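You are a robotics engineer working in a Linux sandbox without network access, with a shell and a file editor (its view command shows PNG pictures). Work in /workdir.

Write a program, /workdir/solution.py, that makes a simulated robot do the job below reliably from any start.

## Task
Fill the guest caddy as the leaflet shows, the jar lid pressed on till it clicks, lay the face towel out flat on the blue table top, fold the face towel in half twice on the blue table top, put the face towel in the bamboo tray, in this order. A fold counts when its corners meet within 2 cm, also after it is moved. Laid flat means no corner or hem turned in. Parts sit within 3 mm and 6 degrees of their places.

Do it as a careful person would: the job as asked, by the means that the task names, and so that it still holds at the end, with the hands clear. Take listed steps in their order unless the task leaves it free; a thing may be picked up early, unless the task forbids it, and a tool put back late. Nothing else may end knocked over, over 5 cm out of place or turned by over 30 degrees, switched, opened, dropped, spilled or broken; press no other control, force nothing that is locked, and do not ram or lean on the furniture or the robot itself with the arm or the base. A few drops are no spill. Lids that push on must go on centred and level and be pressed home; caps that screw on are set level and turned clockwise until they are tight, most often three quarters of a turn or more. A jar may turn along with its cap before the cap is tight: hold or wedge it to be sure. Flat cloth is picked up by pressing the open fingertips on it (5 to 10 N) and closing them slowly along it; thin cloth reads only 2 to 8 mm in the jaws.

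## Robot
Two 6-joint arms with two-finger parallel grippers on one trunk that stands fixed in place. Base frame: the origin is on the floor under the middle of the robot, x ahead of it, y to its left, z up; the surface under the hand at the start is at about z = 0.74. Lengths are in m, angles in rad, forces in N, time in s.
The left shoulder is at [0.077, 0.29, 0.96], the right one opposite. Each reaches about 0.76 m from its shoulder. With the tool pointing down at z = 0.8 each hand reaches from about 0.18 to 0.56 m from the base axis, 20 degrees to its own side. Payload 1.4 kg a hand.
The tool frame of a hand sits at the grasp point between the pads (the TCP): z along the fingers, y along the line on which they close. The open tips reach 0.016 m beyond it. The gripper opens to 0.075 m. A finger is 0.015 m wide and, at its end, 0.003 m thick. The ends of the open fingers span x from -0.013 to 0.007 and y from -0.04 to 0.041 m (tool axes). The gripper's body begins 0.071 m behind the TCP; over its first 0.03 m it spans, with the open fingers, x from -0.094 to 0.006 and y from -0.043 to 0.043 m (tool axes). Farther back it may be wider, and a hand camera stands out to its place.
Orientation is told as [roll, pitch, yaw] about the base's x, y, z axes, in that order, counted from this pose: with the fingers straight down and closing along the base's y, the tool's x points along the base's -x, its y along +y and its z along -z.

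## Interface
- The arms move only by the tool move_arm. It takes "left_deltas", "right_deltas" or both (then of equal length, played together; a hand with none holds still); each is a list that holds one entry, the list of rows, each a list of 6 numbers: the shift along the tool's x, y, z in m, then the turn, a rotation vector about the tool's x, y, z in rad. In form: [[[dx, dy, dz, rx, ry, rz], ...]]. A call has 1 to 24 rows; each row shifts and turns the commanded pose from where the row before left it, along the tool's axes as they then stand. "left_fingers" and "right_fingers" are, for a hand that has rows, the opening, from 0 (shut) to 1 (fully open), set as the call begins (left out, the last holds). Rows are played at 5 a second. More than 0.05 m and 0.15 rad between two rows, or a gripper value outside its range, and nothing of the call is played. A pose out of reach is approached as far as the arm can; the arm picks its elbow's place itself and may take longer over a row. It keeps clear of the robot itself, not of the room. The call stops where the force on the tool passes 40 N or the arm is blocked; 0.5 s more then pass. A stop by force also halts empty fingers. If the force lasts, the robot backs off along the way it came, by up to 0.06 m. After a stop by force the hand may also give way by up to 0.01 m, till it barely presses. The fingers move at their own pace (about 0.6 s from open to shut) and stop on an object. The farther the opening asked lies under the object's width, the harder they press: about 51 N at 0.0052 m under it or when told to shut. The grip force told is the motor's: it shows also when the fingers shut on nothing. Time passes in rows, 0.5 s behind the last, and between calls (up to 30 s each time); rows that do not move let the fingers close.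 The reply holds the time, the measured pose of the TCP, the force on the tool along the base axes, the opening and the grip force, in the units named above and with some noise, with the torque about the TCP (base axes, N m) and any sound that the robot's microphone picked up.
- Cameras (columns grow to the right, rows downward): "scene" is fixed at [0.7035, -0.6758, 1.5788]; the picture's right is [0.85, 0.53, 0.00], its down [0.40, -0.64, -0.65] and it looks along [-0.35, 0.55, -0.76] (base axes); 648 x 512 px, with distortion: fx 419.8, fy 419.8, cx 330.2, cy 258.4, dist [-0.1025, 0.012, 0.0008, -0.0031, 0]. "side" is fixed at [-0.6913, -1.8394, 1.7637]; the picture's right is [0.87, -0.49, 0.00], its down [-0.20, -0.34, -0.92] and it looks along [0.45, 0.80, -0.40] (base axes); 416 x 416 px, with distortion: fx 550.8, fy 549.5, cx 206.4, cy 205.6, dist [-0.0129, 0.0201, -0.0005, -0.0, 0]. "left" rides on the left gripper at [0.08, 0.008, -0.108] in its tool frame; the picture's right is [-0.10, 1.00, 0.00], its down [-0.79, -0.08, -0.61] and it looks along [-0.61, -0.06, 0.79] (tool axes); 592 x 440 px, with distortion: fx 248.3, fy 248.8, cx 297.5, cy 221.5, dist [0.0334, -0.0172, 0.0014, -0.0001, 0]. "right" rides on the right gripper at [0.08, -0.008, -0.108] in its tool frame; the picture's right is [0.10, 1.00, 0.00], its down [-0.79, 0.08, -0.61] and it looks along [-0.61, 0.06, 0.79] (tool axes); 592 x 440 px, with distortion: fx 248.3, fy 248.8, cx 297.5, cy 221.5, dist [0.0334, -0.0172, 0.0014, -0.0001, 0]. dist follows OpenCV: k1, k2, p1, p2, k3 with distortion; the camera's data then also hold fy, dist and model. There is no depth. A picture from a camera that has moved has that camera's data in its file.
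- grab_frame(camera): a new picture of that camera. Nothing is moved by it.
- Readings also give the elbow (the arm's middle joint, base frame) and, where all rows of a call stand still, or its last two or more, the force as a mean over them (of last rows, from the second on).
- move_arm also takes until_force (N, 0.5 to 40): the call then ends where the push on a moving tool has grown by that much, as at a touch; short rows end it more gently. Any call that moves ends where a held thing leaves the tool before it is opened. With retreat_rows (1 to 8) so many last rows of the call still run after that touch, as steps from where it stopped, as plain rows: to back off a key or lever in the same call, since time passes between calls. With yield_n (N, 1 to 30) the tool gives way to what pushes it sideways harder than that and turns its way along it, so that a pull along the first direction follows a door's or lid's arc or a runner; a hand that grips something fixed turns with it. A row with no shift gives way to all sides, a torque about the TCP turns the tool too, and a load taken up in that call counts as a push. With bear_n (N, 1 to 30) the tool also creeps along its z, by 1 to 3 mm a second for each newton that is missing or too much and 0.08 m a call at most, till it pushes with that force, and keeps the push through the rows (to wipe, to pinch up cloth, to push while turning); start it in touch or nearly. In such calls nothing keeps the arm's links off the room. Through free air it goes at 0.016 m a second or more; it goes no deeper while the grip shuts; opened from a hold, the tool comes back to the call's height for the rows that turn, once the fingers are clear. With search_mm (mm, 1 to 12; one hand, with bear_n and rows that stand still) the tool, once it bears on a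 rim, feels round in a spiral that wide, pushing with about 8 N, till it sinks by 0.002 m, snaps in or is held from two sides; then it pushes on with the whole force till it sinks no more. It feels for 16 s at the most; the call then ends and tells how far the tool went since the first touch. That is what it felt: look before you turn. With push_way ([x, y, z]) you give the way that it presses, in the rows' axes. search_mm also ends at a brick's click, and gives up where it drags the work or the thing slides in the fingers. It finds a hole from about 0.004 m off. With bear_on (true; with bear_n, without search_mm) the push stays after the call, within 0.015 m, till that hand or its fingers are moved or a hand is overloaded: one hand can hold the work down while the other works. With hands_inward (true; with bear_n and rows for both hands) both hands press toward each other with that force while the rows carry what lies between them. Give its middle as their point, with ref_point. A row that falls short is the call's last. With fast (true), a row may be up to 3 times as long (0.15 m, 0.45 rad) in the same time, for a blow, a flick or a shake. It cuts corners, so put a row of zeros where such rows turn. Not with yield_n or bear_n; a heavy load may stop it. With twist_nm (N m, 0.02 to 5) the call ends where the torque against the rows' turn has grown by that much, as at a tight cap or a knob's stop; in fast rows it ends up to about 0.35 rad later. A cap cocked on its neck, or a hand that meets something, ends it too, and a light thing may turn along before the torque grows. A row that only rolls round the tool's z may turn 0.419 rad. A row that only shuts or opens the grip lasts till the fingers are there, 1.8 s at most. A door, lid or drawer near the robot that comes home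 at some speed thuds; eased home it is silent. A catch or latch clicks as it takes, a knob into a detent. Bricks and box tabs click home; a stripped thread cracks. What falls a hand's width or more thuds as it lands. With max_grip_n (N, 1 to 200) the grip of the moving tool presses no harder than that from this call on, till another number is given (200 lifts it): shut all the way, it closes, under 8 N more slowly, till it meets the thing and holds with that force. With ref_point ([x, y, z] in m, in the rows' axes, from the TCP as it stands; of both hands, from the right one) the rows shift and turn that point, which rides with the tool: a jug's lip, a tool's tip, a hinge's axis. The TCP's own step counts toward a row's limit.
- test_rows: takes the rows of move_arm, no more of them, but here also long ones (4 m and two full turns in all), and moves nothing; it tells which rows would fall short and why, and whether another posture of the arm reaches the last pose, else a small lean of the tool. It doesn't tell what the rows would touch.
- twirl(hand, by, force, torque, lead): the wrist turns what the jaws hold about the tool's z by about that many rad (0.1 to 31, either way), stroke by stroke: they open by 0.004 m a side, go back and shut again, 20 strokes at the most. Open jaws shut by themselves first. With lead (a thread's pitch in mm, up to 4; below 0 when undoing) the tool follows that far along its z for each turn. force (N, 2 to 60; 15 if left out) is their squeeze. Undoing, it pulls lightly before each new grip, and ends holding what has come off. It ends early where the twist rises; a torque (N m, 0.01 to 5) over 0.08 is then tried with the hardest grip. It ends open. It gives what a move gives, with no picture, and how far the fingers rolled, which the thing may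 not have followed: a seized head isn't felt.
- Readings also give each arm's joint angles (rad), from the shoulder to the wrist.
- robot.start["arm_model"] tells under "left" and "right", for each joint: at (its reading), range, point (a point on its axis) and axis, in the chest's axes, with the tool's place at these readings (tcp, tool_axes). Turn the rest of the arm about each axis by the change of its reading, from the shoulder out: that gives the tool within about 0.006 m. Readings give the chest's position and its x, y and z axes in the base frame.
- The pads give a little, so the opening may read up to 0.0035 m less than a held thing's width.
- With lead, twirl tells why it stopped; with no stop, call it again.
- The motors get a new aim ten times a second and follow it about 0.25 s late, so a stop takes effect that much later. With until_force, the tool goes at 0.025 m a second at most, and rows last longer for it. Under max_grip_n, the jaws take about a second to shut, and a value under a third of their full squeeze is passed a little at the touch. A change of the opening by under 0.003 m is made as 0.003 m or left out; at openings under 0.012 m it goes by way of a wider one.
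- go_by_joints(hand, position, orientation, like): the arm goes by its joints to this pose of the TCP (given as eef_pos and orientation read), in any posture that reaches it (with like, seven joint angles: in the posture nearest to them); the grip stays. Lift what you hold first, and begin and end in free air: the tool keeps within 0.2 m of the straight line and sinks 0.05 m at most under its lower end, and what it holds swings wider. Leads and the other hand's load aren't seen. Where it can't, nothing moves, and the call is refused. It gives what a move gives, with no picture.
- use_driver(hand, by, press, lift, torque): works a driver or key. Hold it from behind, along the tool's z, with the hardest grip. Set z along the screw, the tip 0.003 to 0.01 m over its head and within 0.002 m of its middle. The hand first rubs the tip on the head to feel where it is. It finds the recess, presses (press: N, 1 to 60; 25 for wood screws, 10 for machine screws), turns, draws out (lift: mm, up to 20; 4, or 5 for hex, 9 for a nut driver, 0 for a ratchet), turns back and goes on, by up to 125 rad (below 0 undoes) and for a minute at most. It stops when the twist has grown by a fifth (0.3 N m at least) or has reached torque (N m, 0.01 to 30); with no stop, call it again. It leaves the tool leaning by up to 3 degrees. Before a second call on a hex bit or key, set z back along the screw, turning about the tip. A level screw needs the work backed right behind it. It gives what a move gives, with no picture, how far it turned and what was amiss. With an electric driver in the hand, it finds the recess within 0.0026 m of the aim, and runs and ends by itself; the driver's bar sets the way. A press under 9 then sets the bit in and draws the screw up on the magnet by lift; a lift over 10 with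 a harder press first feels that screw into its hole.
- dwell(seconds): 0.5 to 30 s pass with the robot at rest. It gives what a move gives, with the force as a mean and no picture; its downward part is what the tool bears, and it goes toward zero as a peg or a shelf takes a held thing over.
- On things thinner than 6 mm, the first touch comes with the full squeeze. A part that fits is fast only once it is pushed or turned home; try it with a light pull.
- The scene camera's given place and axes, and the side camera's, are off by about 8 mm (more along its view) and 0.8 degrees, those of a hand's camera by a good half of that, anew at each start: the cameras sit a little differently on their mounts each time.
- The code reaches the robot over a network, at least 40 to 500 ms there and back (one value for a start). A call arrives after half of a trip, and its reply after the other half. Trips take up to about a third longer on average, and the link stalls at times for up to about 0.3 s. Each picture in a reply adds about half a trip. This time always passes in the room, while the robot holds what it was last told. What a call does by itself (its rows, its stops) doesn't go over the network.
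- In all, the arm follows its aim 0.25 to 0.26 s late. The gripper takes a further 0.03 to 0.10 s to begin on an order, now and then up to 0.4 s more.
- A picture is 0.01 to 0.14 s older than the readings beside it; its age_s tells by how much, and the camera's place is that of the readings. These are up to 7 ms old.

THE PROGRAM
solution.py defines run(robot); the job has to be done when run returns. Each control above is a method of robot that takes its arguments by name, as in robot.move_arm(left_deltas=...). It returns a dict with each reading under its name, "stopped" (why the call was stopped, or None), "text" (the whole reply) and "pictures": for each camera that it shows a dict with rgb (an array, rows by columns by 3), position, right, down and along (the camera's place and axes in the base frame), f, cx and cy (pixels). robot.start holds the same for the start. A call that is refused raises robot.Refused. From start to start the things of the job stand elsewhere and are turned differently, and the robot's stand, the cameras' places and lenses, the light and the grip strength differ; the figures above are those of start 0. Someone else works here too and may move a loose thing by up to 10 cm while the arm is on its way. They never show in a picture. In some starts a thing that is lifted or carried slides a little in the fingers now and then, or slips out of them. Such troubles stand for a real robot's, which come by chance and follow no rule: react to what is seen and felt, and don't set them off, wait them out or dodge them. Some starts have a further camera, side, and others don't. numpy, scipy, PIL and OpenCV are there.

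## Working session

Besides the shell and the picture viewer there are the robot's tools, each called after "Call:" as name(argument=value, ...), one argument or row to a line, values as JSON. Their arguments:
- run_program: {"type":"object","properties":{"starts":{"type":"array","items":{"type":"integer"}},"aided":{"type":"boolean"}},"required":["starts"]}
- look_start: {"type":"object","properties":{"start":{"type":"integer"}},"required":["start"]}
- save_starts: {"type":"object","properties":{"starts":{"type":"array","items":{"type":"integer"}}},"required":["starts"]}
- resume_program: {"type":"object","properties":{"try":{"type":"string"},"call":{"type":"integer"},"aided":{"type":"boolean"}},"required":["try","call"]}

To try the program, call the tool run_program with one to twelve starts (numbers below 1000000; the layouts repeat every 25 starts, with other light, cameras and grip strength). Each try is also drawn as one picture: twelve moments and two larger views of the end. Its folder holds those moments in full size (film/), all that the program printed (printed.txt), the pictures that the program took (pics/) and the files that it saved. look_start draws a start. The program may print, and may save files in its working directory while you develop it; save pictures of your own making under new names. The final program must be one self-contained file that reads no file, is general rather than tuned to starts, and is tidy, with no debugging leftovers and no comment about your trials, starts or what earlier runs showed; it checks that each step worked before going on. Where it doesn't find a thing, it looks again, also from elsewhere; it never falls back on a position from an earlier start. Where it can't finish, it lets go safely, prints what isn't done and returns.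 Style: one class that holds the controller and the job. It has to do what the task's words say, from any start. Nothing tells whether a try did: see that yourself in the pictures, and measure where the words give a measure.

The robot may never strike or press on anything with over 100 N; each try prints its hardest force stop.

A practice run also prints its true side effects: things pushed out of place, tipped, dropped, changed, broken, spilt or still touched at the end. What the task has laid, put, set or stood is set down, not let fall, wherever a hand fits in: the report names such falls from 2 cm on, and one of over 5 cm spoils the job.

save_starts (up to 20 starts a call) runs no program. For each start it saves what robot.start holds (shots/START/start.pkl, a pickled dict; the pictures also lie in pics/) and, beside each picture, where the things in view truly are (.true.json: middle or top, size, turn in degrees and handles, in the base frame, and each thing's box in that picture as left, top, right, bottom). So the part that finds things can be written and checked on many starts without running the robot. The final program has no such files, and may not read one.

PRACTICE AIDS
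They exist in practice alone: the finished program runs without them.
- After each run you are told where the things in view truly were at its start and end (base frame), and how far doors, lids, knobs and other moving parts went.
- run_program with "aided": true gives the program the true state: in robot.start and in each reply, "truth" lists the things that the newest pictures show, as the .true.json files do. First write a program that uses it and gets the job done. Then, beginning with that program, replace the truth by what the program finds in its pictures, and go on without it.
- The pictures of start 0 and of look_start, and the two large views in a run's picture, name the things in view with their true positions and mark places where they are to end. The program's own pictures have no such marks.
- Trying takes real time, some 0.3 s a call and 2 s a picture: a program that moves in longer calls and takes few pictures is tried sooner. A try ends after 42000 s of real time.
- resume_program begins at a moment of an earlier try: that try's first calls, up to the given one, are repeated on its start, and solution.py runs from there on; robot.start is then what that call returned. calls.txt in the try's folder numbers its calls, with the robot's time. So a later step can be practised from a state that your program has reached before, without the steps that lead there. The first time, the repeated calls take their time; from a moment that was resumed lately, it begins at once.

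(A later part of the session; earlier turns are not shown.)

Call:
run_program(
  starts=[1,6,7,15],
  aided=true,
)

```text
start 1: the program ran to its end; ended at 73 s after 41 calls; force stops 0; side effects: none; picture: runs/007_start1/film.png
truly, at the start (base frame, m): tooth mug middle [0.414, 0.314, 0.782], turned -97.0 degrees; balm jar middle [0.301, 0.327, 0.767], turned -106.0 degrees; soap dish middle [0.385, 0.088, 0.753], turned -152.0 degrees; lotion bottle middle [0.445, 0.168, 0.784], turned -90.0 degrees; guest soap middle [0.39, 0.394, 0.751], turned -112.0 degrees; jar lid middle [0.341, 0.194, 0.747], turned -49.0 degrees; face towel middle [0.511, -0.2, 0.762], its own corners [[0.58, -0.107, 0.743], [0.553, -0.245, 0.743], [0.546, -0.296, 0.744], [0.394, -0.121, 0.749]], 31% lying open; blue table top top [0.63, -0.12, 0.74], turned -90.0 degrees; bamboo tray top [0.455, -0.47, 0.745], turned -90.0 degrees; guest caddy middle [0.53, 0.19, 0.751], turned -90.0 degrees; bamboo tray middle [0.455, -0.47, 0.751], turned -90.0 degrees
truly, at the end (base frame, m): tooth mug middle [0.414, 0.314, 0.782], turned -97.0 degrees; balm jar middle [0.301, 0.327, 0.767], turned -106.0 degrees; soap dish middle [0.385, 0.088, 0.753], turned -152.0 degrees; lotion bottle middle [0.445, 0.168, 0.784], turned -90.0 degrees; guest soap middle [0.39, 0.394, 0.751], turned -112.0 degrees; jar lid middle [0.341, 0.194, 0.747], turned -49.0 degrees; face towel middle [0.407, -0.013, 0.758], its own corners [[0.327, -0.02, 0.758], [0.439, -0.077, 0.743], [0.313, 0.015, 0.749], [0.582, -0.012, 0.776]], 35% lying open; blue table top top [0.63, -0.12, 0.74], turned -90.0 degrees; bamboo tray top [0.455, -0.47, 0.745], turned -90.0 degrees; bamboo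 tray middle [0.455, -0.47, 0.751], turned -90.0 degrees; guest caddy middle [0.53, 0.19, 0.751], turned -90.0 degrees

start 6: the program ran to its end; ended at 65 s after 44 calls; force stops 0; side effects: gs lotion on the floor; gs tray is still touched; gs towel is still touched; picture: runs/007_start6/film.png
truly, at the start (base frame, m): tooth mug middle [0.426, 0.554, 0.782], turned 162.0 degrees; balm jar middle [0.328, 0.45, 0.767], turned 18.0 degrees; soap dish middle [0.294, 0.345, 0.753], turned 9.0 degrees; lotion bottle middle [0.255, 0.212, 0.784], turned -48.0 degrees; guest soap middle [0.258, 0.562, 0.751], turned 3.0 degrees; jar lid middle [0.385, 0.342, 0.747], turned -173.0 degrees; face towel middle [0.525, -0.006, 0.761], its own corners [[0.555, 0.11, 0.743], [0.57, -0.038, 0.743], [0.578, -0.097, 0.748], [0.406, 0.057, 0.749]], 33% lying open; blue table top top [0.58, 0.03, 0.74], turned -90.0 degrees; bamboo tray top [0.405, -0.32, 0.745], turned -90.0 degrees; bamboo tray middle [0.405, -0.32, 0.751], turned -90.0 degrees; guest caddy middle [0.48, 0.34, 0.751], turned -90.0 degrees
truly, at the end (base frame, m): tooth mug middle [0.426, 0.554, 0.782], turned 162.0 degrees; balm jar middle [0.328, 0.45, 0.767], turned 18.0 degrees; soap dish middle [0.294, 0.345, 0.753], turned 9.0 degrees; lotion bottle middle [0.141, 0.39, 0.016], turned -11.0 degrees; guest soap middle [0.258, 0.562, 0.751], turned 3.0 degrees; jar lid middle [0.385, 0.342, 0.747], turned -173.0 degrees; face towel middle [0.399, -0.101, 0.756], its own corners [[0.527, -0.013, 0.748], [0.48, -0.179, 0.743], [0.423, -0.172, 0.752], [0.268, -0.018, 0.748]], 43% lying open; blue table top top [0.58, 0.03, 0.74], turned -90.0 degrees; bamboo tray top [0.397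, -0.339, 0.745], turned -89.0 degrees; bamboo tray middle [0.397, -0.339, 0.751], turned -89.0 degrees; guest caddy middle [0.48, 0.34, 0.751], turned -90.0 degrees; leaflet middle [0.671, 0.308, 0.873], turned -93.0 degrees

start 7: the program ran to its end; ended at 67 s after 41 calls; force stops 0; side effects: none; picture: runs/007_start7/film.png
truly, at the start (base frame, m): tooth mug middle [0.402, 0.377, 0.782], turned 29.0 degrees; balm jar middle [0.385, 0.21, 0.767], turned -111.0 degrees; soap dish middle [0.301, 0.107, 0.753], turned -19.0 degrees; lotion bottle middle [0.39, 0.053, 0.784], turned 155.0 degrees; guest soap middle [0.266, 0.241, 0.751], turned -28.0 degrees; jar lid middle [0.286, 0.332, 0.747], turned 150.0 degrees; face towel middle [0.444, -0.266, 0.759], its own corners [[0.523, -0.179, 0.743], [0.472, -0.318, 0.743], [0.454, -0.372, 0.747], [0.342, -0.162, 0.749]], 35% lying open; blue table top top [0.58, -0.17, 0.74], turned -90.0 degrees; bamboo tray top [0.405, -0.52, 0.745], turned -90.0 degrees; guest caddy middle [0.48, 0.14, 0.751], turned -90.0 degrees
truly, at the end (base frame, m): tooth mug middle [0.402, 0.377, 0.782], turned 29.0 degrees; balm jar middle [0.385, 0.21, 0.767], turned -111.0 degrees; soap dish middle [0.301, 0.107, 0.753], turned -19.0 degrees; lotion bottle middle [0.39, 0.053, 0.784], turned 155.0 degrees; guest soap middle [0.266, 0.241, 0.751], turned -28.0 degrees; jar lid middle [0.286, 0.332, 0.747], turned 150.0 degrees; face towel middle [0.445, -0.267, 0.757], its own corners [[0.526, -0.175, 0.743], [0.475, -0.313, 0.742], [0.445, -0.397, 0.748], [0.337, -0.155, 0.746]], 39% lying open; blue table top top [0.58, -0.17, 0.74], turned -90.0 degrees; bamboo tray top [0.405, -0.52, 0.745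], turned -90.0 degrees; bamboo tray middle [0.405, -0.52, 0.751], turned -90.0 degrees; guest caddy middle [0.48, 0.14, 0.751], turned -90.0 degrees

start 15: the program ran to its end; ended at 65 s after 40 calls; force stops 0; side effects: none; picture: runs/007_start15/film.png
truly, at the start (base frame, m): tooth mug middle [0.229, 0.432, 0.782], turned -3.0 degrees; balm jar middle [0.325, 0.409, 0.767], turned -77.0 degrees; soap dish middle [0.297, 0.264, 0.753], turned -113.0 degrees; lotion bottle middle [0.22, 0.306, 0.784], turned -90.0 degrees; guest soap middle [0.224, 0.524, 0.751], turned -160.0 degrees; jar lid middle [0.39, 0.57, 0.747], turned -75.0 degrees; face towel middle [0.419, 0.001, 0.76], its own corners [[0.451, 0.113, 0.743], [0.476, -0.032, 0.743], [0.484, -0.084, 0.749], [0.282, 0.04, 0.748]], 35% lying open; blue table top top [0.53, 0.03, 0.74], turned -90.0 degrees; bamboo tray top [0.355, -0.32, 0.745], turned -90.0 degrees; guest caddy middle [0.43, 0.34, 0.751], turned -90.0 degrees; bamboo tray middle [0.355, -0.32, 0.751], turned -90.0 degrees; leaflet middle [0.688, 0.348, 0.873], turned -107.0 degrees
truly, at the end (base frame, m): tooth mug middle [0.229, 0.432, 0.782], turned -3.0 degrees; balm jar middle [0.325, 0.409, 0.767], turned -77.0 degrees; soap dish middle [0.297, 0.264, 0.753], turned -113.0 degrees; lotion bottle middle [0.22, 0.306, 0.784], turned -90.0 degrees; guest soap middle [0.224, 0.524, 0.751], turned -160.0 degrees; jar lid middle [0.39, 0.57, 0.747], turned -75.0 degrees; face towel middle [0.238, -0.142, 0.761], its own corners [[0.214, -0.017, 0.743], [0.232, -0.167, 0.743], [0.278, -0.238, 0.766], [0.291, -0.212, 0.75]], 28% lying open; blue table top top [0.53, 0.03, 0.74], turned -90.0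 degrees; bamboo tray top [0.355, -0.32, 0.745], turned -90.0 degrees; bamboo tray middle [0.355, -0.32, 0.751], turned -90.0 degrees
Traceback (most recent call last):
  File "solution.py", line 1054, in run
    main(tap)
    ~~~~^^^^^
  File "solution.py", line 1165, in main
    cl, q = see_towel(J, square, 'FLAT')
            ~~~~~~~~~^^^^^^^^^^^^^^^^^^^
  File "solution.py", line 1093, in see_towel
    if not cl.seen.all():
           ^^^^^^^
AttributeError: 'NoneType' object has no attribute 'seen'
```

```bash
cd /workdir; for s in 1 6 7 15; do echo == $s; grep -E "doubt|plan|pinch|shut|STOP|NO|sep" runs/007_start$s/log.txt | cut -c1-200; done; grep hang runs/007_start1/log.txt | cut -c1-220
```

```text
== 1
[16 21] doubt 0.9243535077820579
[17 25]   plan left yaw -0.99 pitch 0.30 way 1
[17 25]   plan right yaw 0.81 pitch 0.15 way 0
[19 30]   pinch right err [-0.002 -0.001 -0.003] F [-5.8  0.8  6.8]
[21 34]   shut [(0.0, 40.2)]
[23 42]   pinch left err [-0.002  0.    -0.004] F [-2.8  4.7  8.4]
[25 45]   shut [(0.0035, 59.7)]
[27 45] pinched open 0.32 top 0.805 [[580, -107, 743], [552, -243, 743], [530, -308, 748], [396, -117, 761]] sides [0.185 0.139 0.069 0.234] jaws [0.0035, 0.0]
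[33 55]   sep [-0.002  0.284 -0.002] [-1.41  1.33 -1.69] [-0.35  0.08  1.07]
== 6
[16 22] doubt 0.46620133228963234
[17 25]   plan left yaw -0.85 pitch 0.00 way 0
[17 25]   plan right yaw -0.53 pitch 0.60 way 0
[19 32]   pinch right err [-0.005 -0.003 -0.006] F [-2.5 -0.2  8.7]
[21 35]   shut [(0.0024, 55.6)]
[23 40]   pinch left err [-0.017  0.037  0.182] F [-4.5  2.2 -4. ]
[25 43]   shut [(0.0, 31.9)]
[27 43] pinched open 0.32 top 0.807 [[555, 110, 743], [570, -38, 743], [581, -95, 770], [405, 56, 749]] sides [0.16  0.149 0.064 0.233] jaws [0.0, 0.0024]
[34 52]   sep [-0.066  0.265  0.095] [-0.05 -0.44  0.83] [-2.59 -1.41  0.09]
== 7
[16 19] doubt 1.0200420544704465
[17 23]   plan left yaw -1.17 pitch 0.45 way 1
[17 23]   plan right yaw 0.76 pitch 0.00 way 0
[19 28]   pinch right err [-0.002 -0.    -0.002] F [-1.  -1.   7.7]
[21 31]   shut [(0.0, 42.3)]
[23 38]   pinch left err [-0.002  0.001 -0.003] F [-1.7  5.   9.4]
[25 41] STOP stopped in row 4 (left hand): the held thing left the tool; the commanded pose is now the measured one
[25 41]   shut [(0.0, 42.2)]
[27 41] pinched open 0.39 top 0.793 [[526, -175, 743], [475, -313, 742], [445, -397, 748], [337, -155, 746]] sides [0.19  0.147 0.089 0.265] jaws [0.0, 0.0]
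[31 47] NO NATURAL left (np.float64(0.21967351258697287), np.float64(-0.06205319000906642)) 1.06
[31 47] NO NATURAL left (np.float64(0.21967351258697287), np.float64(-0.06205319000906642)) 1.035
[33 50]   sep [-0.014  0.286 -0.005] [-1.15 -4.94  2.08] [-0.65 -1.53  1.22]
== 15
[16 25] doubt 3.1099037405490377
[17 29]   plan left yaw -0.54 pitch 0.00 way 0
[17 29]   plan right yaw -0.46 pitch 0.15 way 0
[19 35]   pinch right err [-0.004 -0.003 -0.009] F [-1.6 -0.9  6.9]
[21 39]   shut [(0.0028, 50.2)]
[23 44]   pinch left err [-0.001  0.     0.013] F [-1.6  0.6  3.4]
[25 47]   shut [(0.0, 38.6)]
[27 47] pinched open 0.34 top 0.802 [[451, 113, 743], [480, -32, 743], [495, -83, 768], [282, 13, 748]] sides [0.196 0.148 0.059 0.234] jaws [0.0, 0.0028]
[31 54] NO NATURAL left (np.float64(0.17635330986480327), np.float64(0.12814495832241887)) 1.06
[31 54] NO NATURAL left (np.float64(0.17635330986480327), np.float64(0.12814495832241887)) 1.035
[31 54] NO NATURAL right (np.float64(0.17635330986480327), np.float64(-0.1558550416775811)) 1.06
[33 56]   sep [-0.01   0.254  0.027] [ 1.2 -2.6  2.3] [1.2 3.5 3. ]
[31 52] hang open 0.25 top 1.068 [[285, 6, 808], [454, -89, 743], [269, 41, 804], [311, -7, 1068]] sides [0.262 0.204 0.234 0.272] jaws [0.0023, 0.0]
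[33 55] hang open 0.27 top 1.035 [[222, -15, 768], [427, -67, 743], [190, 10, 764], [243, -6, 1035]] sides [0.268 0.213 0.25  0.277] jaws [0.0023, 0.0]
```

```bash
cd /workdir && python - <<'E'
s=open('dev/x2.py').read()
open('dev/xt.py','w').write(s[:s.index('def main(robot)')])
E
cat > dev/x3.py <<'E'
def main(robot):
    J = GuestCaddyJob(robot)
    n = layout_of(robot); rng = np.random.default_rng(n + 100)
    calib(J)
    J.move({'right': [J.rest_pose('right')]})
    h = 'left'
    home = np.array(robot.thing('face towel')['own_corners'])[3, :2]
    for trial in range(16):
        c = np.array(robot.thing('face towel')['own_corners'])[3]
        J.go(h, viewpoint(at(c, 0.74), 0.27, -0.6, 0.1), opening=OPENING)
        v = J.look(h); cl = cloth_outline([v]); cs = cloth_corners(cl)
        e = min(cs, key=lambda e: norm(e.xy - c[:2]))
        ang = rng.choice([0, 45, 90, 90]); inset = rng.choice([0.012, 0.02, 0.028]); op = rng.choice([0.025, 0.04, 0.06]); press = rng.choice([3, 6, 10]); mode = rng.choice(['g50', 'g6', 'steps', 'bear']); pitch = rng.choice([0.0, 0.0, 0.4])
        xy = e.xy + inset * e.inward
        yaws = [wrap(heading(e.inward) + sg * np.radians(ang) - np.pi / 2 + f) for sg in (1, -1) for f in (0, np.pi)]
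        pose = None
        for yaw in sorted(yaws, key=lambda y: abs(wrap(y - J.bearing(h, xy)))):
            for pt in (pitch, 0.0, 0.2, 0.4):
                P = tip_at(xy, CLOTH, tool_axes(yaw, pt))
                if pose is None and gap(hand_points(*P, op), J.solids()) > 0.008 and J.reaches(h, P, raised(P, 0.06)): pose = P; pitch = pt
        if pose is None: continue
        J.go(h, raised(pose, 0.1), raised(pose, 0.035), opening=op)
        J.go(h, pose, step=0.012, press=press, rest=1)
        err = J.pose(h)[0] - pose[0]; F = J.force(h)[2]
        if trial < 6: robot.grab_frame(camera=h)
        t0 = J.reading['time_s']
        if mode == 'g50': J.grip({h: 0.0}, rows=3, max_grip_n=50)
        elif mode == 'g6': J.grip({h: 0.0}, rows=3, max_grip_n=6); J.grip({h: 0.0}, rows=2, max_grip_n=50)
        elif mode == 'bear': J.grip({h: 0.0}, rows=8, max_grip_n=50, bear_n=float(press))
        else:
            for o in (0.75, 0.5, 0.25, 0.0): J.grip({h: o * op}, rows=1, max_grip_n=200)
        o1 = J.reading[h + '_opening']; t1 = J.reading['time_s']
        if trial < 6: robot.grab_frame(camera=h)
        J.go(h, raised(pose, 0.05), step=0.012)
        c2 = np.array(robot.thing('face towel')['own_corners'])[3]; p, a = J.pose(h)
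        ok = c2[2] > 0.765
        log('TRIAL', 'ang', ang, 'inset', inset, 'op', op, 'press', press, mode, 'pitch', pitch, '|', 'OK' if ok else 'no', o1, J.reading[h + '_opening'], 'corner', ((c2 - p - a @ TIP) @ a * 1000).round(), 'z0 %.3f' % c[2], 'seen-true', ((e.xy - c[:2]) * 1000).round(), 'turn %.1f' % e.turn, 'dz %.4f F %.1f t %.1f' % (err[2], F, t1 - t0))
        if trial < 6: robot.grab_frame(camera=h)
        if ok:
            home = home - 0.004 * e.inward
            J.go(h, tip_at(home + inset * e.inward, 0.752, pose[1]), step=0.015)
        let_go(J, [h], {h: np.zeros(2)}, 0.04)
run = tapped(main)
E
dev/build.sh dev/xc.py dev/xt.py dev/x3.py
```

```text
1183 solution.py
```

Call:
run_program(
  starts=[1,6,7,9],
  aided=true,
)

```text
start 1: the program ran to its end; ended at 44 s after 45 calls; force stops 0; side effects: none; picture: runs/008_start1/film.png
truly, at the start (base frame, m): tooth mug middle [0.414, 0.314, 0.782], turned -97.0 degrees; balm jar middle [0.301, 0.327, 0.767], turned -106.0 degrees; soap dish middle [0.385, 0.088, 0.753], turned -152.0 degrees; lotion bottle middle [0.445, 0.168, 0.784], turned -90.0 degrees; guest soap middle [0.39, 0.394, 0.751], turned -112.0 degrees; jar lid middle [0.341, 0.194, 0.747], turned -49.0 degrees; face towel middle [0.511, -0.2, 0.762], its own corners [[0.58, -0.107, 0.743], [0.553, -0.245, 0.743], [0.546, -0.296, 0.744], [0.394, -0.121, 0.749]], 31% lying open; blue table top top [0.63, -0.12, 0.74], turned -90.0 degrees; bamboo tray top [0.455, -0.47, 0.745], turned -90.0 degrees; guest caddy middle [0.53, 0.19, 0.751], turned -90.0 degrees; bamboo tray middle [0.455, -0.47, 0.751], turned -90.0 degrees
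truly, at the end (base frame, m): tooth mug middle [0.414, 0.314, 0.782], turned -97.0 degrees; balm jar middle [0.301, 0.327, 0.767], turned -106.0 degrees; soap dish middle [0.385, 0.088, 0.753], turned -152.0 degrees; lotion bottle middle [0.445, 0.168, 0.784], turned -90.0 degrees; guest soap middle [0.39, 0.394, 0.751], turned -112.0 degrees; jar lid middle [0.341, 0.194, 0.747], turned -49.0 degrees; face towel middle [0.511, -0.2, 0.762], its own corners [[0.58, -0.107, 0.743], [0.553, -0.245, 0.743], [0.546, -0.296, 0.744], [0.394, -0.121, 0.749]], 31% lying open; blue table top top [0.63, -0.12, 0.74], turned -90.0 degrees; bamboo tray top [0.455, -0.47, 0.745], turned -90.0 degrees; bamboo tray middle [0.455, -0.47, 0.751], turned -90.0 degrees; guest caddy middle [0.53, 0.19, 0.751], turned -90.0 degrees; leaflet middle [0.778, 0.103, 0.873], turned -85.0 degrees

start 6: the program ran to its end; ended at 45 s after 45 calls; force stops 0; side effects: none; picture: runs/008_start6/film.png
truly, at the start (base frame, m): tooth mug middle [0.426, 0.554, 0.782], turned 162.0 degrees; balm jar middle [0.328, 0.45, 0.767], turned 18.0 degrees; soap dish middle [0.294, 0.345, 0.753], turned 9.0 degrees; lotion bottle middle [0.255, 0.212, 0.784], turned -48.0 degrees; guest soap middle [0.258, 0.562, 0.751], turned 3.0 degrees; jar lid middle [0.385, 0.342, 0.747], turned -173.0 degrees; face towel middle [0.525, -0.006, 0.761], its own corners [[0.555, 0.11, 0.743], [0.57, -0.038, 0.743], [0.578, -0.097, 0.748], [0.406, 0.057, 0.749]], 33% lying open; blue table top top [0.58, 0.03, 0.74], turned -90.0 degrees; bamboo tray top [0.405, -0.32, 0.745], turned -90.0 degrees; bamboo tray middle [0.405, -0.32, 0.751], turned -90.0 degrees; guest caddy middle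 [0.48, 0.34, 0.751], turned -90.0 degrees
truly, at the end (base frame, m): tooth mug middle [0.426, 0.554, 0.782], turned 162.0 degrees; balm jar middle [0.328, 0.45, 0.767], turned 18.0 degrees; soap dish middle [0.294, 0.345, 0.753], turned 9.0 degrees; lotion bottle middle [0.255, 0.212, 0.784], turned -48.0 degrees; guest soap middle [0.258, 0.562, 0.751], turned 3.0 degrees; jar lid middle [0.385, 0.342, 0.747], turned -173.0 degrees; face towel middle [0.525, -0.006, 0.761], its own corners [[0.555, 0.11, 0.743], [0.57, -0.038, 0.743], [0.578, -0.097, 0.748], [0.406, 0.057, 0.749]], 33% lying open; bamboo tray top [0.405, -0.32, 0.745], turned -90.0 degrees; bamboo tray middle [0.405, -0.32, 0.751], turned -90.0 degrees; guest caddy middle [0.48, 0.34, 0.751], turned -90.0 degrees; leaflet middle [0.671, 0.308, 0.873], turned -93.0 degrees

start 7: the program ran to its end; ended at 40 s after 45 calls; force stops 1, the hardest at 48 N; side effects: none; picture: runs/008_start7/film.png
truly, at the start (base frame, m): tooth mug middle [0.402, 0.377, 0.782], turned 29.0 degrees; balm jar middle [0.385, 0.21, 0.767], turned -111.0 degrees; soap dish middle [0.301, 0.107, 0.753], turned -19.0 degrees; lotion bottle middle [0.39, 0.053, 0.784], turned 155.0 degrees; guest soap middle [0.266, 0.241, 0.751], turned -28.0 degrees; jar lid middle [0.286, 0.332, 0.747], turned 150.0 degrees; face towel middle [0.444, -0.266, 0.759], its own corners [[0.523, -0.179, 0.743], [0.472, -0.318, 0.743], [0.454, -0.372, 0.747], [0.342, -0.162, 0.749]], 35% lying open; blue table top top [0.58, -0.17, 0.74], turned -90.0 degrees; bamboo tray top [0.405, -0.52, 0.745], turned -90.0 degrees; guest caddy middle [0.48, 0.14, 0.751], turned -90.0 degrees
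truly, at the end (base frame, m): tooth mug middle [0.402, 0.377, 0.782], turned 29.0 degrees; balm jar middle [0.385, 0.21, 0.767], turned -111.0 degrees; soap dish middle [0.301, 0.107, 0.753], turned -19.0 degrees; lotion bottle middle [0.39, 0.053, 0.784], turned 155.0 degrees; guest soap middle [0.266, 0.241, 0.751], turned -28.0 degrees; jar lid middle [0.286, 0.332, 0.747], turned 150.0 degrees; face towel middle [0.444, -0.266, 0.759], its own corners [[0.523, -0.179, 0.743], [0.472, -0.318, 0.743], [0.454, -0.372, 0.747], [0.342, -0.162, 0.749]], 35% lying open; blue table top top [0.58, -0.17, 0.74], turned -90.0 degrees; bamboo tray top [0.405, -0.52, 0.745], turned -90.0 degrees; bamboo tray middle [0.405, -0.52, 0.751], turned -90.0 degrees; guest caddy middle [0.48, 0.14, 0.751], turned -90.0 degrees

start 9: the program ran to its end; ended at 169 s after 111 calls; force stops 0; side effects: none; picture: runs/008_start9/film.png
truly, at the start (base frame, m): tooth mug middle [0.336, 0.505, 0.782], turned 138.0 degrees; balm jar middle [0.281, 0.387, 0.767], turned -77.0 degrees; soap dish middle [0.347, 0.092, 0.753], turned -51.0 degrees; lotion bottle middle [0.371, 0.318, 0.784], turned 155.0 degrees; guest soap middle [0.344, 0.243, 0.751], turned 46.0 degrees; jar lid middle [0.382, 0.41, 0.747], turned -50.0 degrees; face towel middle [0.541, -0.078, 0.763], its own corners [[0.6, 0.02, 0.743], [0.583, -0.122, 0.743], [0.581, -0.174, 0.744], [0.414, -0.011, 0.749]], 33% lying open; blue table top top [0.58, -0.02, 0.74], turned -90.0 degrees; bamboo tray top [0.405, -0.37, 0.745], turned -90.0 degrees; guest caddy middle [0.48, 0.29, 0.751], turned -90.0 degrees; bamboo tray middle [0.405, -0.37, 0.751], turned -90.0 degrees
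truly, at the end (base frame, m): tooth mug middle [0.336, 0.505, 0.782], turned 138.0 degrees; balm jar middle [0.281, 0.387, 0.767], turned -77.0 degrees; soap dish middle [0.347, 0.092, 0.753], turned -51.0 degrees; lotion bottle middle [0.371, 0.318, 0.784], turned 155.0 degrees; guest soap middle [0.344, 0.243, 0.751], turned 46.0 degrees; jar lid middle [0.382, 0.41, 0.747], turned -50.0 degrees; face towel middle [0.528, -0.065, 0.759], its own corners [[0.575, 0.039, 0.743], [0.584, -0.122, 0.743], [0.546, -0.184, 0.744], [0.412, 0.025, 0.743]], 36% lying open; blue table top top [0.58, -0.02, 0.74], turned -90.0 degrees; bamboo tray top [0.405, -0.37, 0.745], turned -90.0 degrees; bamboo tray middle [0.405, -0.37, 0.751], turned -90.0 degrees; guest caddy middle [0.48, 0.29, 0.751], turned -90.0 degrees; leaflet middle [0.774, 0.22, 0.873], turned -85.0 degrees
```

```bash
cd /workdir; grep -h TRIAL runs/008_start*/log.txt | sed 's/.*TRIAL //; s/inset /i/; s/op /o/; s/press /F/; s/pitch /p/; s/corner //; s/seen-true//; s/turn //; s/0\.0/.0/g; s/\. / /g; s/\.\]/]/g; s/  */ /g' | sort -k2,2n -k3,3 | cut -c5-; grep -c STOP runs/008_start*/log.txt
```

```text
0 i.012 o.025 F6 g50 p.0 | no .0 .0 [-1 8 42] z0 0.749 [-1 5] 1.5 dz -.0042 F 7.2 t 2.4
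45 i.02 o.06 F3 g6 p0.4 | OK .004 .004 [10 2 -3] z0 0.743 [0 3] 1.6 dz -.0011 F 6.2 t 7.4
90 i.012 o.04 F6 steps p.0 | OK .0032 .0032 [ 6 -3 -2] z0 0.747 [-1 6] 1.2 dz -.0053 F 7.4 t 6.6
90 i.02 o.025 F10 g6 p0.4 | no .0004 .0 [30 -0 16] z0 0.749 [-2 5] 1.2 dz -.0041 F 12.5 t 4.6
90 i.028 o.04 F10 g50 p0.2 | OK .0038 .0038 [22 1 5] z0 0.744 [-2 8] 1.9 dz -.0044 F 12.2 t 3.2
90 i.028 o.06 F10 steps p.0 | OK .0042 .0042 [ 17 5 -12] z0 0.743 [-2 6] 1.4 dz -.0056 F 11.1 t 7.0
runs/008_start1/log.txt:0
runs/008_start6/log.txt:0
runs/008_start7/log.txt:1
runs/008_start9/log.txt:1
```

```bash
cd /workdir && for s in 1 6 7 9; do grep -E -A3 "array" runs/008_start$s/log.txt | head -4| tr -d '\n' | sed 's/  */ /g' | cut -c60-300; echo; grep STOP runs/008_start$s/log.txt; done; cat > dev/t_a.py <<'E'
from lib import *
for s in (1,6,7):
    V=[]
    for i,J,v,rr in replay('008_start%d'%s,15): V.append(v)
    J.see_room(V[:8]); c=np.array(towel_truth(rr)['own_corners'][3])
    for yaw in (-2.0,-1.5,-1,-.5,0,.5):
        P=tip_at(c,CLOTH,tool_axes(yaw,0)); print(s,yaw,[round(gap(hand_points(*P,.04),[b]),3) for b in J.solids()],J.reaches('left',P),round(reach(J.true_arm('left'),*P,.08)[1],4))
E
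python dev/t_a.py
```

```text
 ['caddy', 'tray'], ['tray'], ['caddy'], ['caddy']] (array([[ 0.259, -0.58 ], [ 0.254, 0.464]]), array([[ 0.704, -0.116], [ 0.669, 0.288]]))

 ['caddy', 'tray'], ['tray'], ['caddy'], ['caddy']] (array([[ 0.195, -0.443], [ 0.209, 0.483]]), array([[0.569, 0.108], [0.594, 0.488]]))

 ['caddy', 'tray'], ['tray'], ['caddy'], ['caddy']] (array([[ 0.195, -0.458], [ 0.21 , 0.418]]), array([[ 0.697, -0.144], [ 0.618, 0.26 ]]))[14 21] STOP stopped in row 23 (left hand): the force on the tool passed its limit at 48 N (the readi

[14 21] STOP stopped in row 23 (left hand): the force on the tool passed its limit at 48 N (the readings are from after the stop); the commanded pose is now the measured one
 ['caddy', 'tray'], ['tray'], ['caddy'], ['caddy']] (array([[ 0.193, -0.612], [ 0.204, 0.478]]), array([[0.703, 0.012], [0.665, 0.424]]))[22 38] STOP stopped in row 5 (left hand): the held thing left the tool; the commanded pose is now the m

[22 38] STOP stopped in row 5 (left hand): the held thing left the tool; the commanded pose is now the measured one
1 -2.0 [np.float64(0.144), np.float64(0.274), np.float64(0.253), np.float64(0.126), np.float64(0.148)] False 0.0208
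1 -1.5 [np.float64(0.179), np.float64(0.285), np.float64(0.258), np.float64(0.128), np.float64(0.157)] False 0.0366
1 -1 [np.float64(0.153), np.float64(0.253), np.float64(0.227), np.float64(0.154), np.float64(0.148)] False 0.0431
1 -0.5 [np.float64(0.128), np.float64(0.231), np.float64(0.211), np.float64(0.148), np.float64(0.163)] False 0.0403
1 0 [np.float64(0.13), np.float64(0.232), np.float64(0.221), np.float64(0.129), np.float64(0.195)] False 0.0287
1 0.5 [np.float64(0.128), np.float64(0.243), np.float64(0.212), np.float64(0.105), np.float64(0.191)] False 0.0019
6 -2.0 [np.float64(0.156), np.float64(0.256), np.float64(0.126), np.float64(0.096), np.float64(0.179)] True 0.0
6 -1.5 [np.float64(0.191), np.float64(0.291), np.float64(0.123), np.float64(0.096), np.float64(0.189)] True 0.0
6 -1 [np.float64(0.165), np.float64(0.273), np.float64(0.104), np.float64(0.113), np.float64(0.179)] True 0.0
6 -0.5 [np.float64(0.14), np.float64(0.241), np.float64(0.087), np.float64(0.105), np.float64(0.195)] True 0.0
6 0 [np.float64(0.142), np.float64(0.242), np.float64(0.099), np.float64(0.101), np.float64(0.228)] True 0.0
6 0.5 [np.float64(0.14), np.float64(0.24), np.float64(0.087), np.float64(0.076), np.float64(0.22)] True 0.0
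7 -2.0 [np.float64(0.092), np.float64(0.244), np.float64(0.284), np.float64(0.123), np.float64(0.154)] False 0.0344
7 -1.5 [np.float64(0.127), np.float64(0.245), np.float64(0.299), np.float64(0.127), np.float64(0.163)] False 0.0472
7 -1 [np.float64(0.101), np.float64(0.203), np.float64(0.273), np.float64(0.149), np.float64(0.154)] False 0.0515
7 -0.5 [np.float64(0.076), np.float64(0.193), np.float64(0.252), np.float64(0.144), np.float64(0.169)] False 0.0464
7 0 [np.float64(0.078), np.float64(0.192), np.float64(0.256), np.float64(0.124), np.float64(0.202)] False 0.033
7 0.5 [np.float64(0.076), np.float64(0.216), np.float64(0.253), np.float64(0.102), np.float64(0.197)] False 0.0059
```

```bash
cd /workdir && cat > dev/t_a.py <<'E'
from lib import *
D=run_log('008_start7'); r=D['calls'][13][2]; print({k:r[k] for k in r if k.startswith('left')}); print(D['start']['arm_model']['left']['range'])
ims=[]
for i,J,v,rr in replay('008_start6',17):
    if i>13: cl=cloth_outline([v]); ims.append(draw_cloth([v],cl,towel_truth(rr))); print([c.xy for c in cloth_corners(cl)],towel_truth(rr))
D=run_log('008_start9'); P=[(i+1,rr['pictures']['left']) for i,(n,kw,rr) in enumerate(D['calls']) if n=='grab_frame' and i>13]
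print(len(P))
Q=[cv2.resize(bgr(p)[90:290,180:420],None,fx=1.6,fy=1.6) for i,p in P if abs(p['position'][2])<0.93]
montage(ims[:1]+Q[:11],4,'view/a.png')
E
python dev/t_a.py
```

```text
{'left_eef_pos': [0.3097, -0.0933, 0.7634], 'left_orientation': [0.007, 0.127, -0.567], 'left_wrist_force': [-2.7, 4.5, 3.3], 'left_moment': [-0.01, 0.09, -0.05], 'left_opening': 0.0749, 'left_finger_force': 0.1, 'left_joint angles': [0.955, 1.449, 0.0, 0.346, 1.466, 1.529, 0.384], 'left_elbow': [0.2231, 0.0699, 0.9921], "left joints allow a turn about the tool's z of": [0.0, 0.0]}
[[-2.58309, 3.01942], [-1.53589, 2.05949], [0.0, 0.0], [0.03491, 3.05433], [-1.53589, 1.53589], [0.03491, 3.10669], [-2.05949, 2.05949]]
[array([ 0.58, -0.12]), array([ 0.61, -0.1 ]), array([ 0.64, -0.06])] {'name': 'face towel', 'centre': [0.525, -0.006, 0.761], 'corners': [[0.406, 0.057, 0.749], [0.441, -0.069, 0.745], [0.578, -0.097, 0.748], [0.555, 0.11, 0.743]], 'top_z': 0.807, 'own_corners': [[0.555, 0.11, 0.743], [0.57, -0.038, 0.743], [0.578, -0.097, 0.748], [0.406, 0.057, 0.749]], 'lies_open': 0.33}
[array([ 0.58, -0.12]), array([ 0.61, -0.1 ]), array([ 0.64, -0.06])] {'name': 'face towel', 'centre': [0.525, -0.006, 0.761], 'corners': [[0.406, 0.057, 0.749], [0.441, -0.069, 0.745], [0.578, -0.097, 0.748], [0.555, 0.11, 0.743]], 'top_z': 0.807, 'own_corners': [[0.555, 0.11, 0.743], [0.57, -0.038, 0.743], [0.578, -0.097, 0.748], [0.406, 0.057, 0.749]], 'lies_open': 0.33}
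34
```

View /workdir/view/a.png

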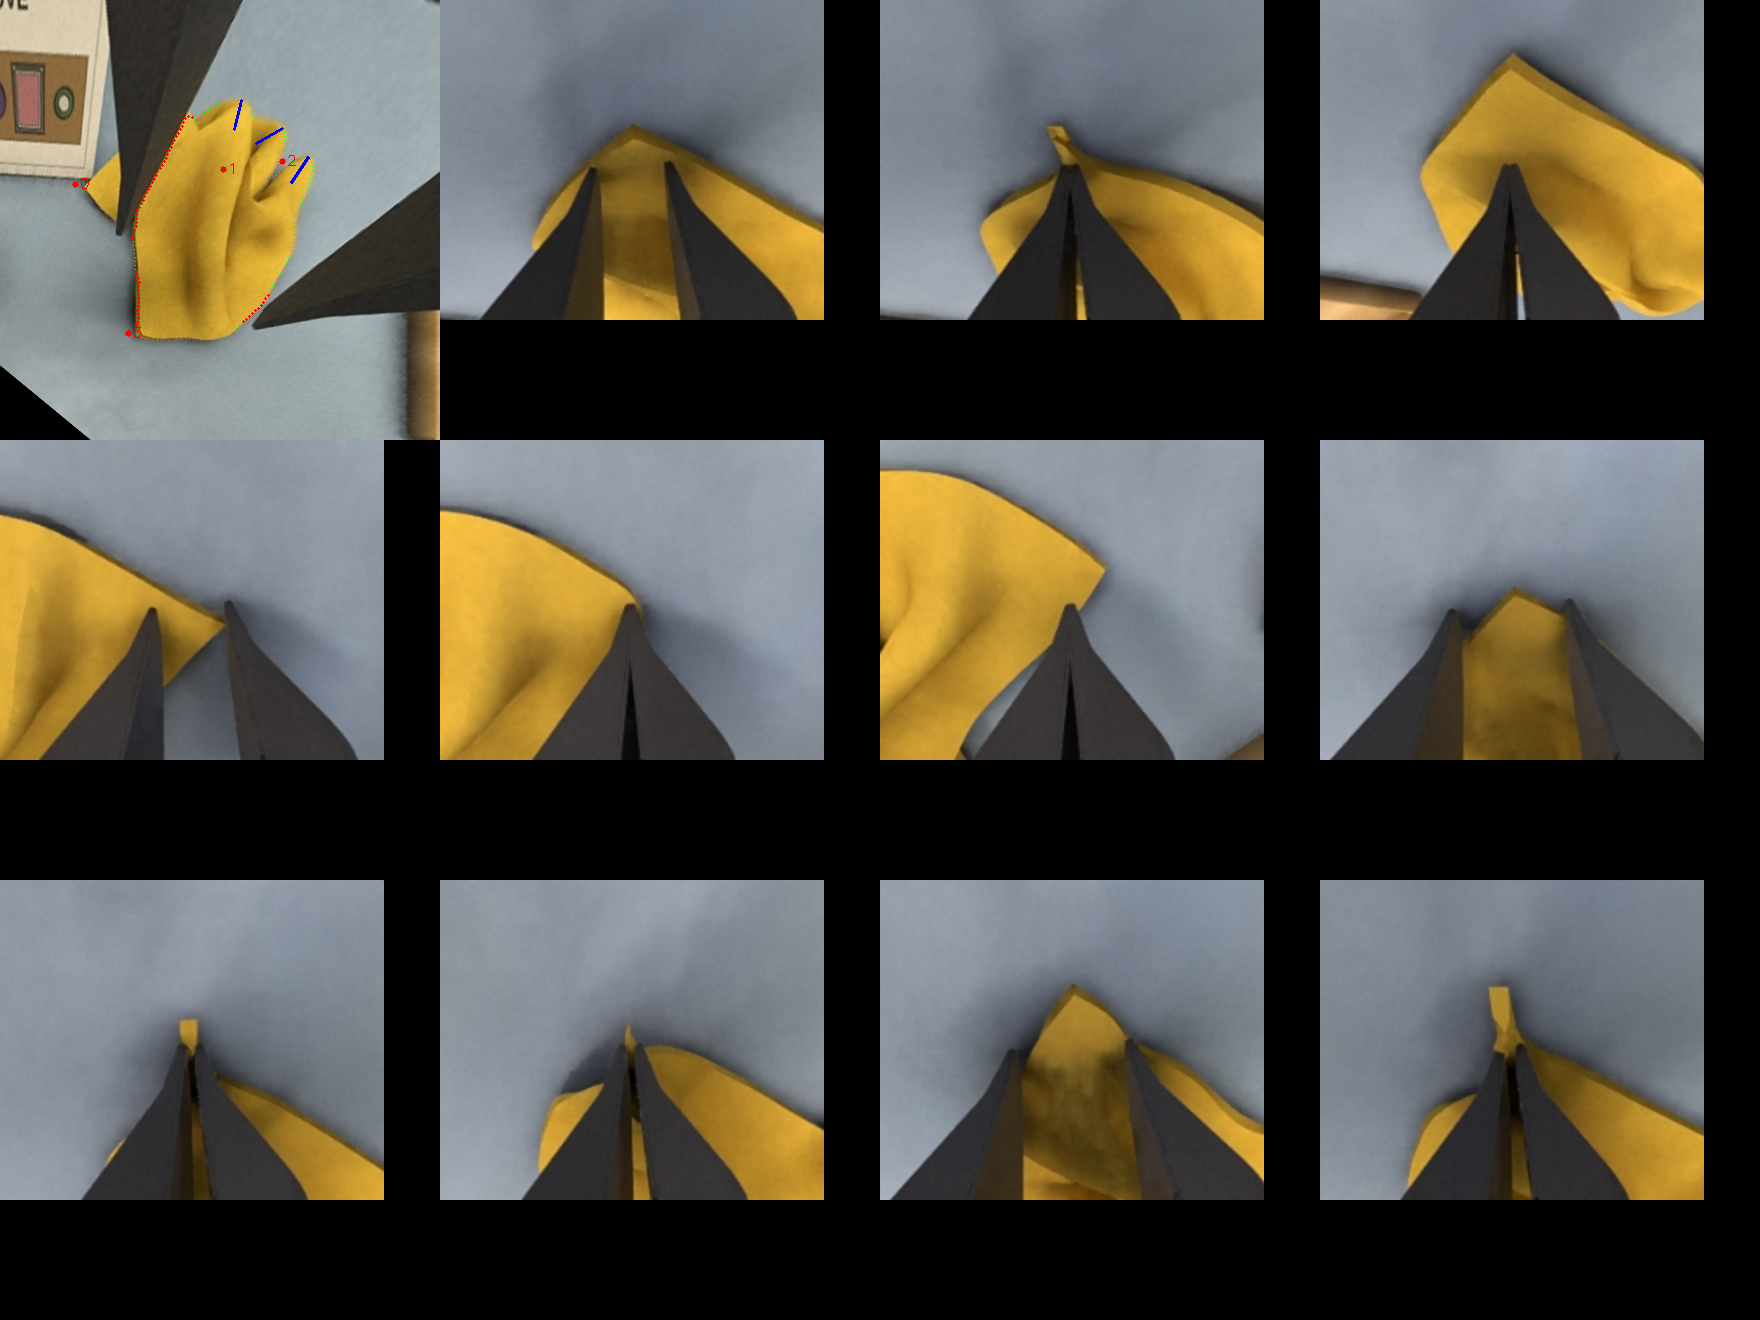

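```bash
cd /workdir && python - <<'E'
s=open('src/30_vision.py').read()
s=s.replace('''def draw_shape(canvas, view, name, p, axes, corner=(0, 0)):
    for body in SHAPES[name].bodies:
''','''def draw_bodies(canvas, view, bodies, p, axes, corner=(0, 0)):
    for body in bodies:
''')
s=s.replace('''    """Mask of the robot's dark parts and of the things, each given as (name, place, axes)."""
    canvas = view.dark.copy()
    for name, p, axes in things:
        draw_shape(canvas, view, name, p, axes)''','''    """Mask of the hand and of the things, each given as (name, place, axes)."""
    canvas = view.own.copy()
    for name, p, axes in things:
        draw_bodies(canvas, view, SHAPES[name].bodies, p, axes)''')
s=s.replace("draw_shape(canvas, view, name, p, axes, first)","draw_bodies(canvas, view, SHAPES[name].bodies, p, axes, first)")
s=s.replace("and marks the robot's dark parts","and marks what is dark grey")
open('src/30_vision.py','w').write(s)
s=open('src/35_cloth.py').read()
s=s.replace("cv2.dilate(view.dark, np.ones((7, 7)","cv2.dilate(view.own, np.ones((7, 7)")
open('src/35_cloth.py','w').write(s)
s=open('src/57_plan.py').read()
s=s.replace('''        beyond = plan_map([Record(**{**vars(view), "dark": 0 * view.dark}) for view in views],
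                          [view.light < -0.45 for view in views], TABLE)[0]
''','''        beyond, _ = plan_map(views, [view.light < -0.45 for view in views], TABLE)
''')
s=s.replace('''    def bearing(self''','''    def arm_balls(self, hand, pose, opening):
        """Points on the hand and along the arm at a pose, and the radius round each."""
        arm = self.true_arm(hand)
        joints = forward(arm, reach(arm, *pose)[0])[2]
        links, points = resampled(joints[1:], 0.025, closed=False)[0], hand_points(*pose, opening)
        return np.vstack([links, points]), np.repeat([0.045, 0.004], [len(links), len(points)])

    def apart(self, poses, opening=OPENING):
        """The gap between the two arms at these poses."""
        (left, left_radii), (right, right_radii) = (self.arm_balls(hand, poses[hand], opening)
                                                    for hand in HANDS)
        return (cdist(left, right) - left_radii[:, None] - right_radii).min()

    def bearing(self''')
open('src/57_plan.py','w').write(s)
s=open('src/00_head.py').read()
s=s.replace('from scipy.spatial.tr','from scipy.spatial.distance import cdist\nfrom scipy.spatial.tr')
s+='''

class Trouble(Exception):
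    """A step that cannot be done as things stand."""
'''
open('src/00_head.py','w').write(s)
s=open('src/37_body.py').read()
s=s.replace('''def solid(p,''','''def hand_mask(view, opening):
    """Where the view's own hand hides the room."""
    canvas, level = np.zeros_like(view.dark), FINGER[:, 2]
    pieces = [FINGER[(level <= low[0]) & (level >= high[0])] + [0.0, opening / 2, 0.0]
              for low, high in zip(FINGER_CUTS, FINGER_CUTS[1:])]
    draw_bodies(canvas, view, pieces + [piece * [1, -1, 1] for piece in pieces]
                + [block((-0.094, 0.007), (-0.075, 0.075), (-0.1, -0.06), 0.2)],
                view.tcp, view.tool)
    thick = cv2.morphologyEx(view.dark, cv2.MORPH_OPEN, np.ones((25, 25), np.uint8))
    thick[:len(thick) // 2] = 0
    return (cv2.dilate(canvas, np.ones((13, 13), np.uint8)) & view.dark
            | cv2.erode(canvas, np.ones((9, 9), np.uint8)) | thick)


def solid(p,''')
open('src/37_body.py','w').write(s)
s=open('src/50_core.py').read()
s=s.replace('''        view.landmarks = [''','''        view.own = hand_mask(view, self.reading[hand + "_opening"])
        view.landmarks = [''')
open('src/50_core.py','w').write(s)
s=open('src/55_move.py').read()
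s=s.replace('''            begin, end = angles[-1], reach(arm, p, axes, 0.02)[0]
''','''            begin, (end, miss) = angles[-1], reach(arm, p, axes, 0.02)
            if miss > 0.004:
                raise Trouble(f"the {hand} hand cannot reach {np.round(p, 3)}")
''')
open('src/55_move.py','w').write(s)
s=open('dev/x3.py').read()
s=s.replace("viewpoint(at(c, 0.74), 0.27, -0.6, 0.1)","J.vantage(h, at(c, 0.74) + 0.04 * np.array([[1, 1, 0], [1, -1, 0], [-1, 1, 0], [-1, -1, 0]]), (-0.6,), 0.26)")
s=s.replace("rng.choice([0, 45, 90, 90])","rng.choice([0, 0, 45, 90])").replace("[0.012, 0.02, 0.028]","[0.012, 0.02]").replace("[0.025, 0.04, 0.06]","[0.04, 0.055, 0.075]").replace("[3, 6, 10]","[4, 7]").replace("['g50', 'g6', 'steps', 'bear']","['g50', 'g50', 'g6', 'bear']").replace("[0.0, 0.0, 0.4]","[0.0, 0.0, 0.3, 0.6]").replace("trial < 6","trial < 4").replace("range(16)","range(12)").replace("n + 100","int(robot.start['left_joint angles'][1] * 1000) + n")
open('dev/x3.py','w').write(s)
s=open('dev/xc.py').read()
s=s.replace("""    c, t = J.things['caddy'].p, J.things['tray'].p
""","""    c, t = J.things['caddy'].p, J.things['tray'].p
    def vp(h, name, yaw):
        th = J.things[name]
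        return J.vantage(h, th.p + ring(*SHAPES[name].size[:2], 0, 0.02, 4) @ th.axes.T, (yaw, yaw * 0.7, yaw * 1.3, 0.3 * yaw)) or J.rest_pose(h)
""")
s=s.replace("""[((c, 0.28, 0.6, 0.25), (t, 0.32, -0.6, 0.15)), ((c, 0.28, -0.6, 0.25), (t, 0.32, 0.7, 0.15))]""","[(0.6, -0.6), (-0.6, 0.7)]").replace("[viewpoint(*a)], 'right': [viewpoint(*b)]","[vp('left', 'caddy', a)], 'right': [vp('right', 'tray', b)]").replace("[viewpoint(c, 0.36, 0.9, 0.45)]","[vp('right', 'caddy', 0.8)]").replace("np.array([0.24, 0.36, 1.0])","np.array([0.24, 0.44, 1.0])")
open('dev/xc.py','w').write(s)
E
cat > dev/t_a.py <<'E'
from lib import *
ims=[]
for i,J,v,rr in replay('008_start9',22):
    if i in (2,15,18,20):
        o=bgr(v); o[v.own>0]//=2; o[v.own>0,2]+=100; ims.append(o)
    if i==15:
        for h,n,y in (('left','caddy',.6),('left','caddy',-.6),('right','caddy',.8),('right','tray',.7),('right','tray',-.6)):
            th=J.things[n]; t0=time.time(); P=J.vantage(h, th.p + ring(*SHAPES[n].size[:2], 0, 0.02, 4) @ th.axes.T, (y, y * 0.7, y * 1.3, 0.3 * y)); print(h,n,P and (P[0],P[1][:,2]),time.time()-t0)
montage(ims,4,'view/a.png',0.7)
E
python dev/t_a.py && dev/build.sh dev/xc.py dev/xt.py dev/x3.py
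```

```text
left caddy (array([0.48, 0.29, 0.89]), array([ 0.,  0., -1.])) 0.0024504661560058594
left caddy (array([0.43, 0.3 , 0.96]), array([ 0.12, -0.02, -0.99])) 0.004460334777832031
right caddy (array([0.36, 0.19, 0.95]), array([ 0.36,  0.37, -0.85])) 0.24516916275024414
right tray (array([ 0.26, -0.39,  0.94]), array([ 0.51,  0.11, -0.85])) 0.00764775276184082
right tray (array([ 0.3 , -0.34,  0.94]), array([ 0.38, -0.07, -0.92])) 0.00600886344909668
1220 solution.py
```

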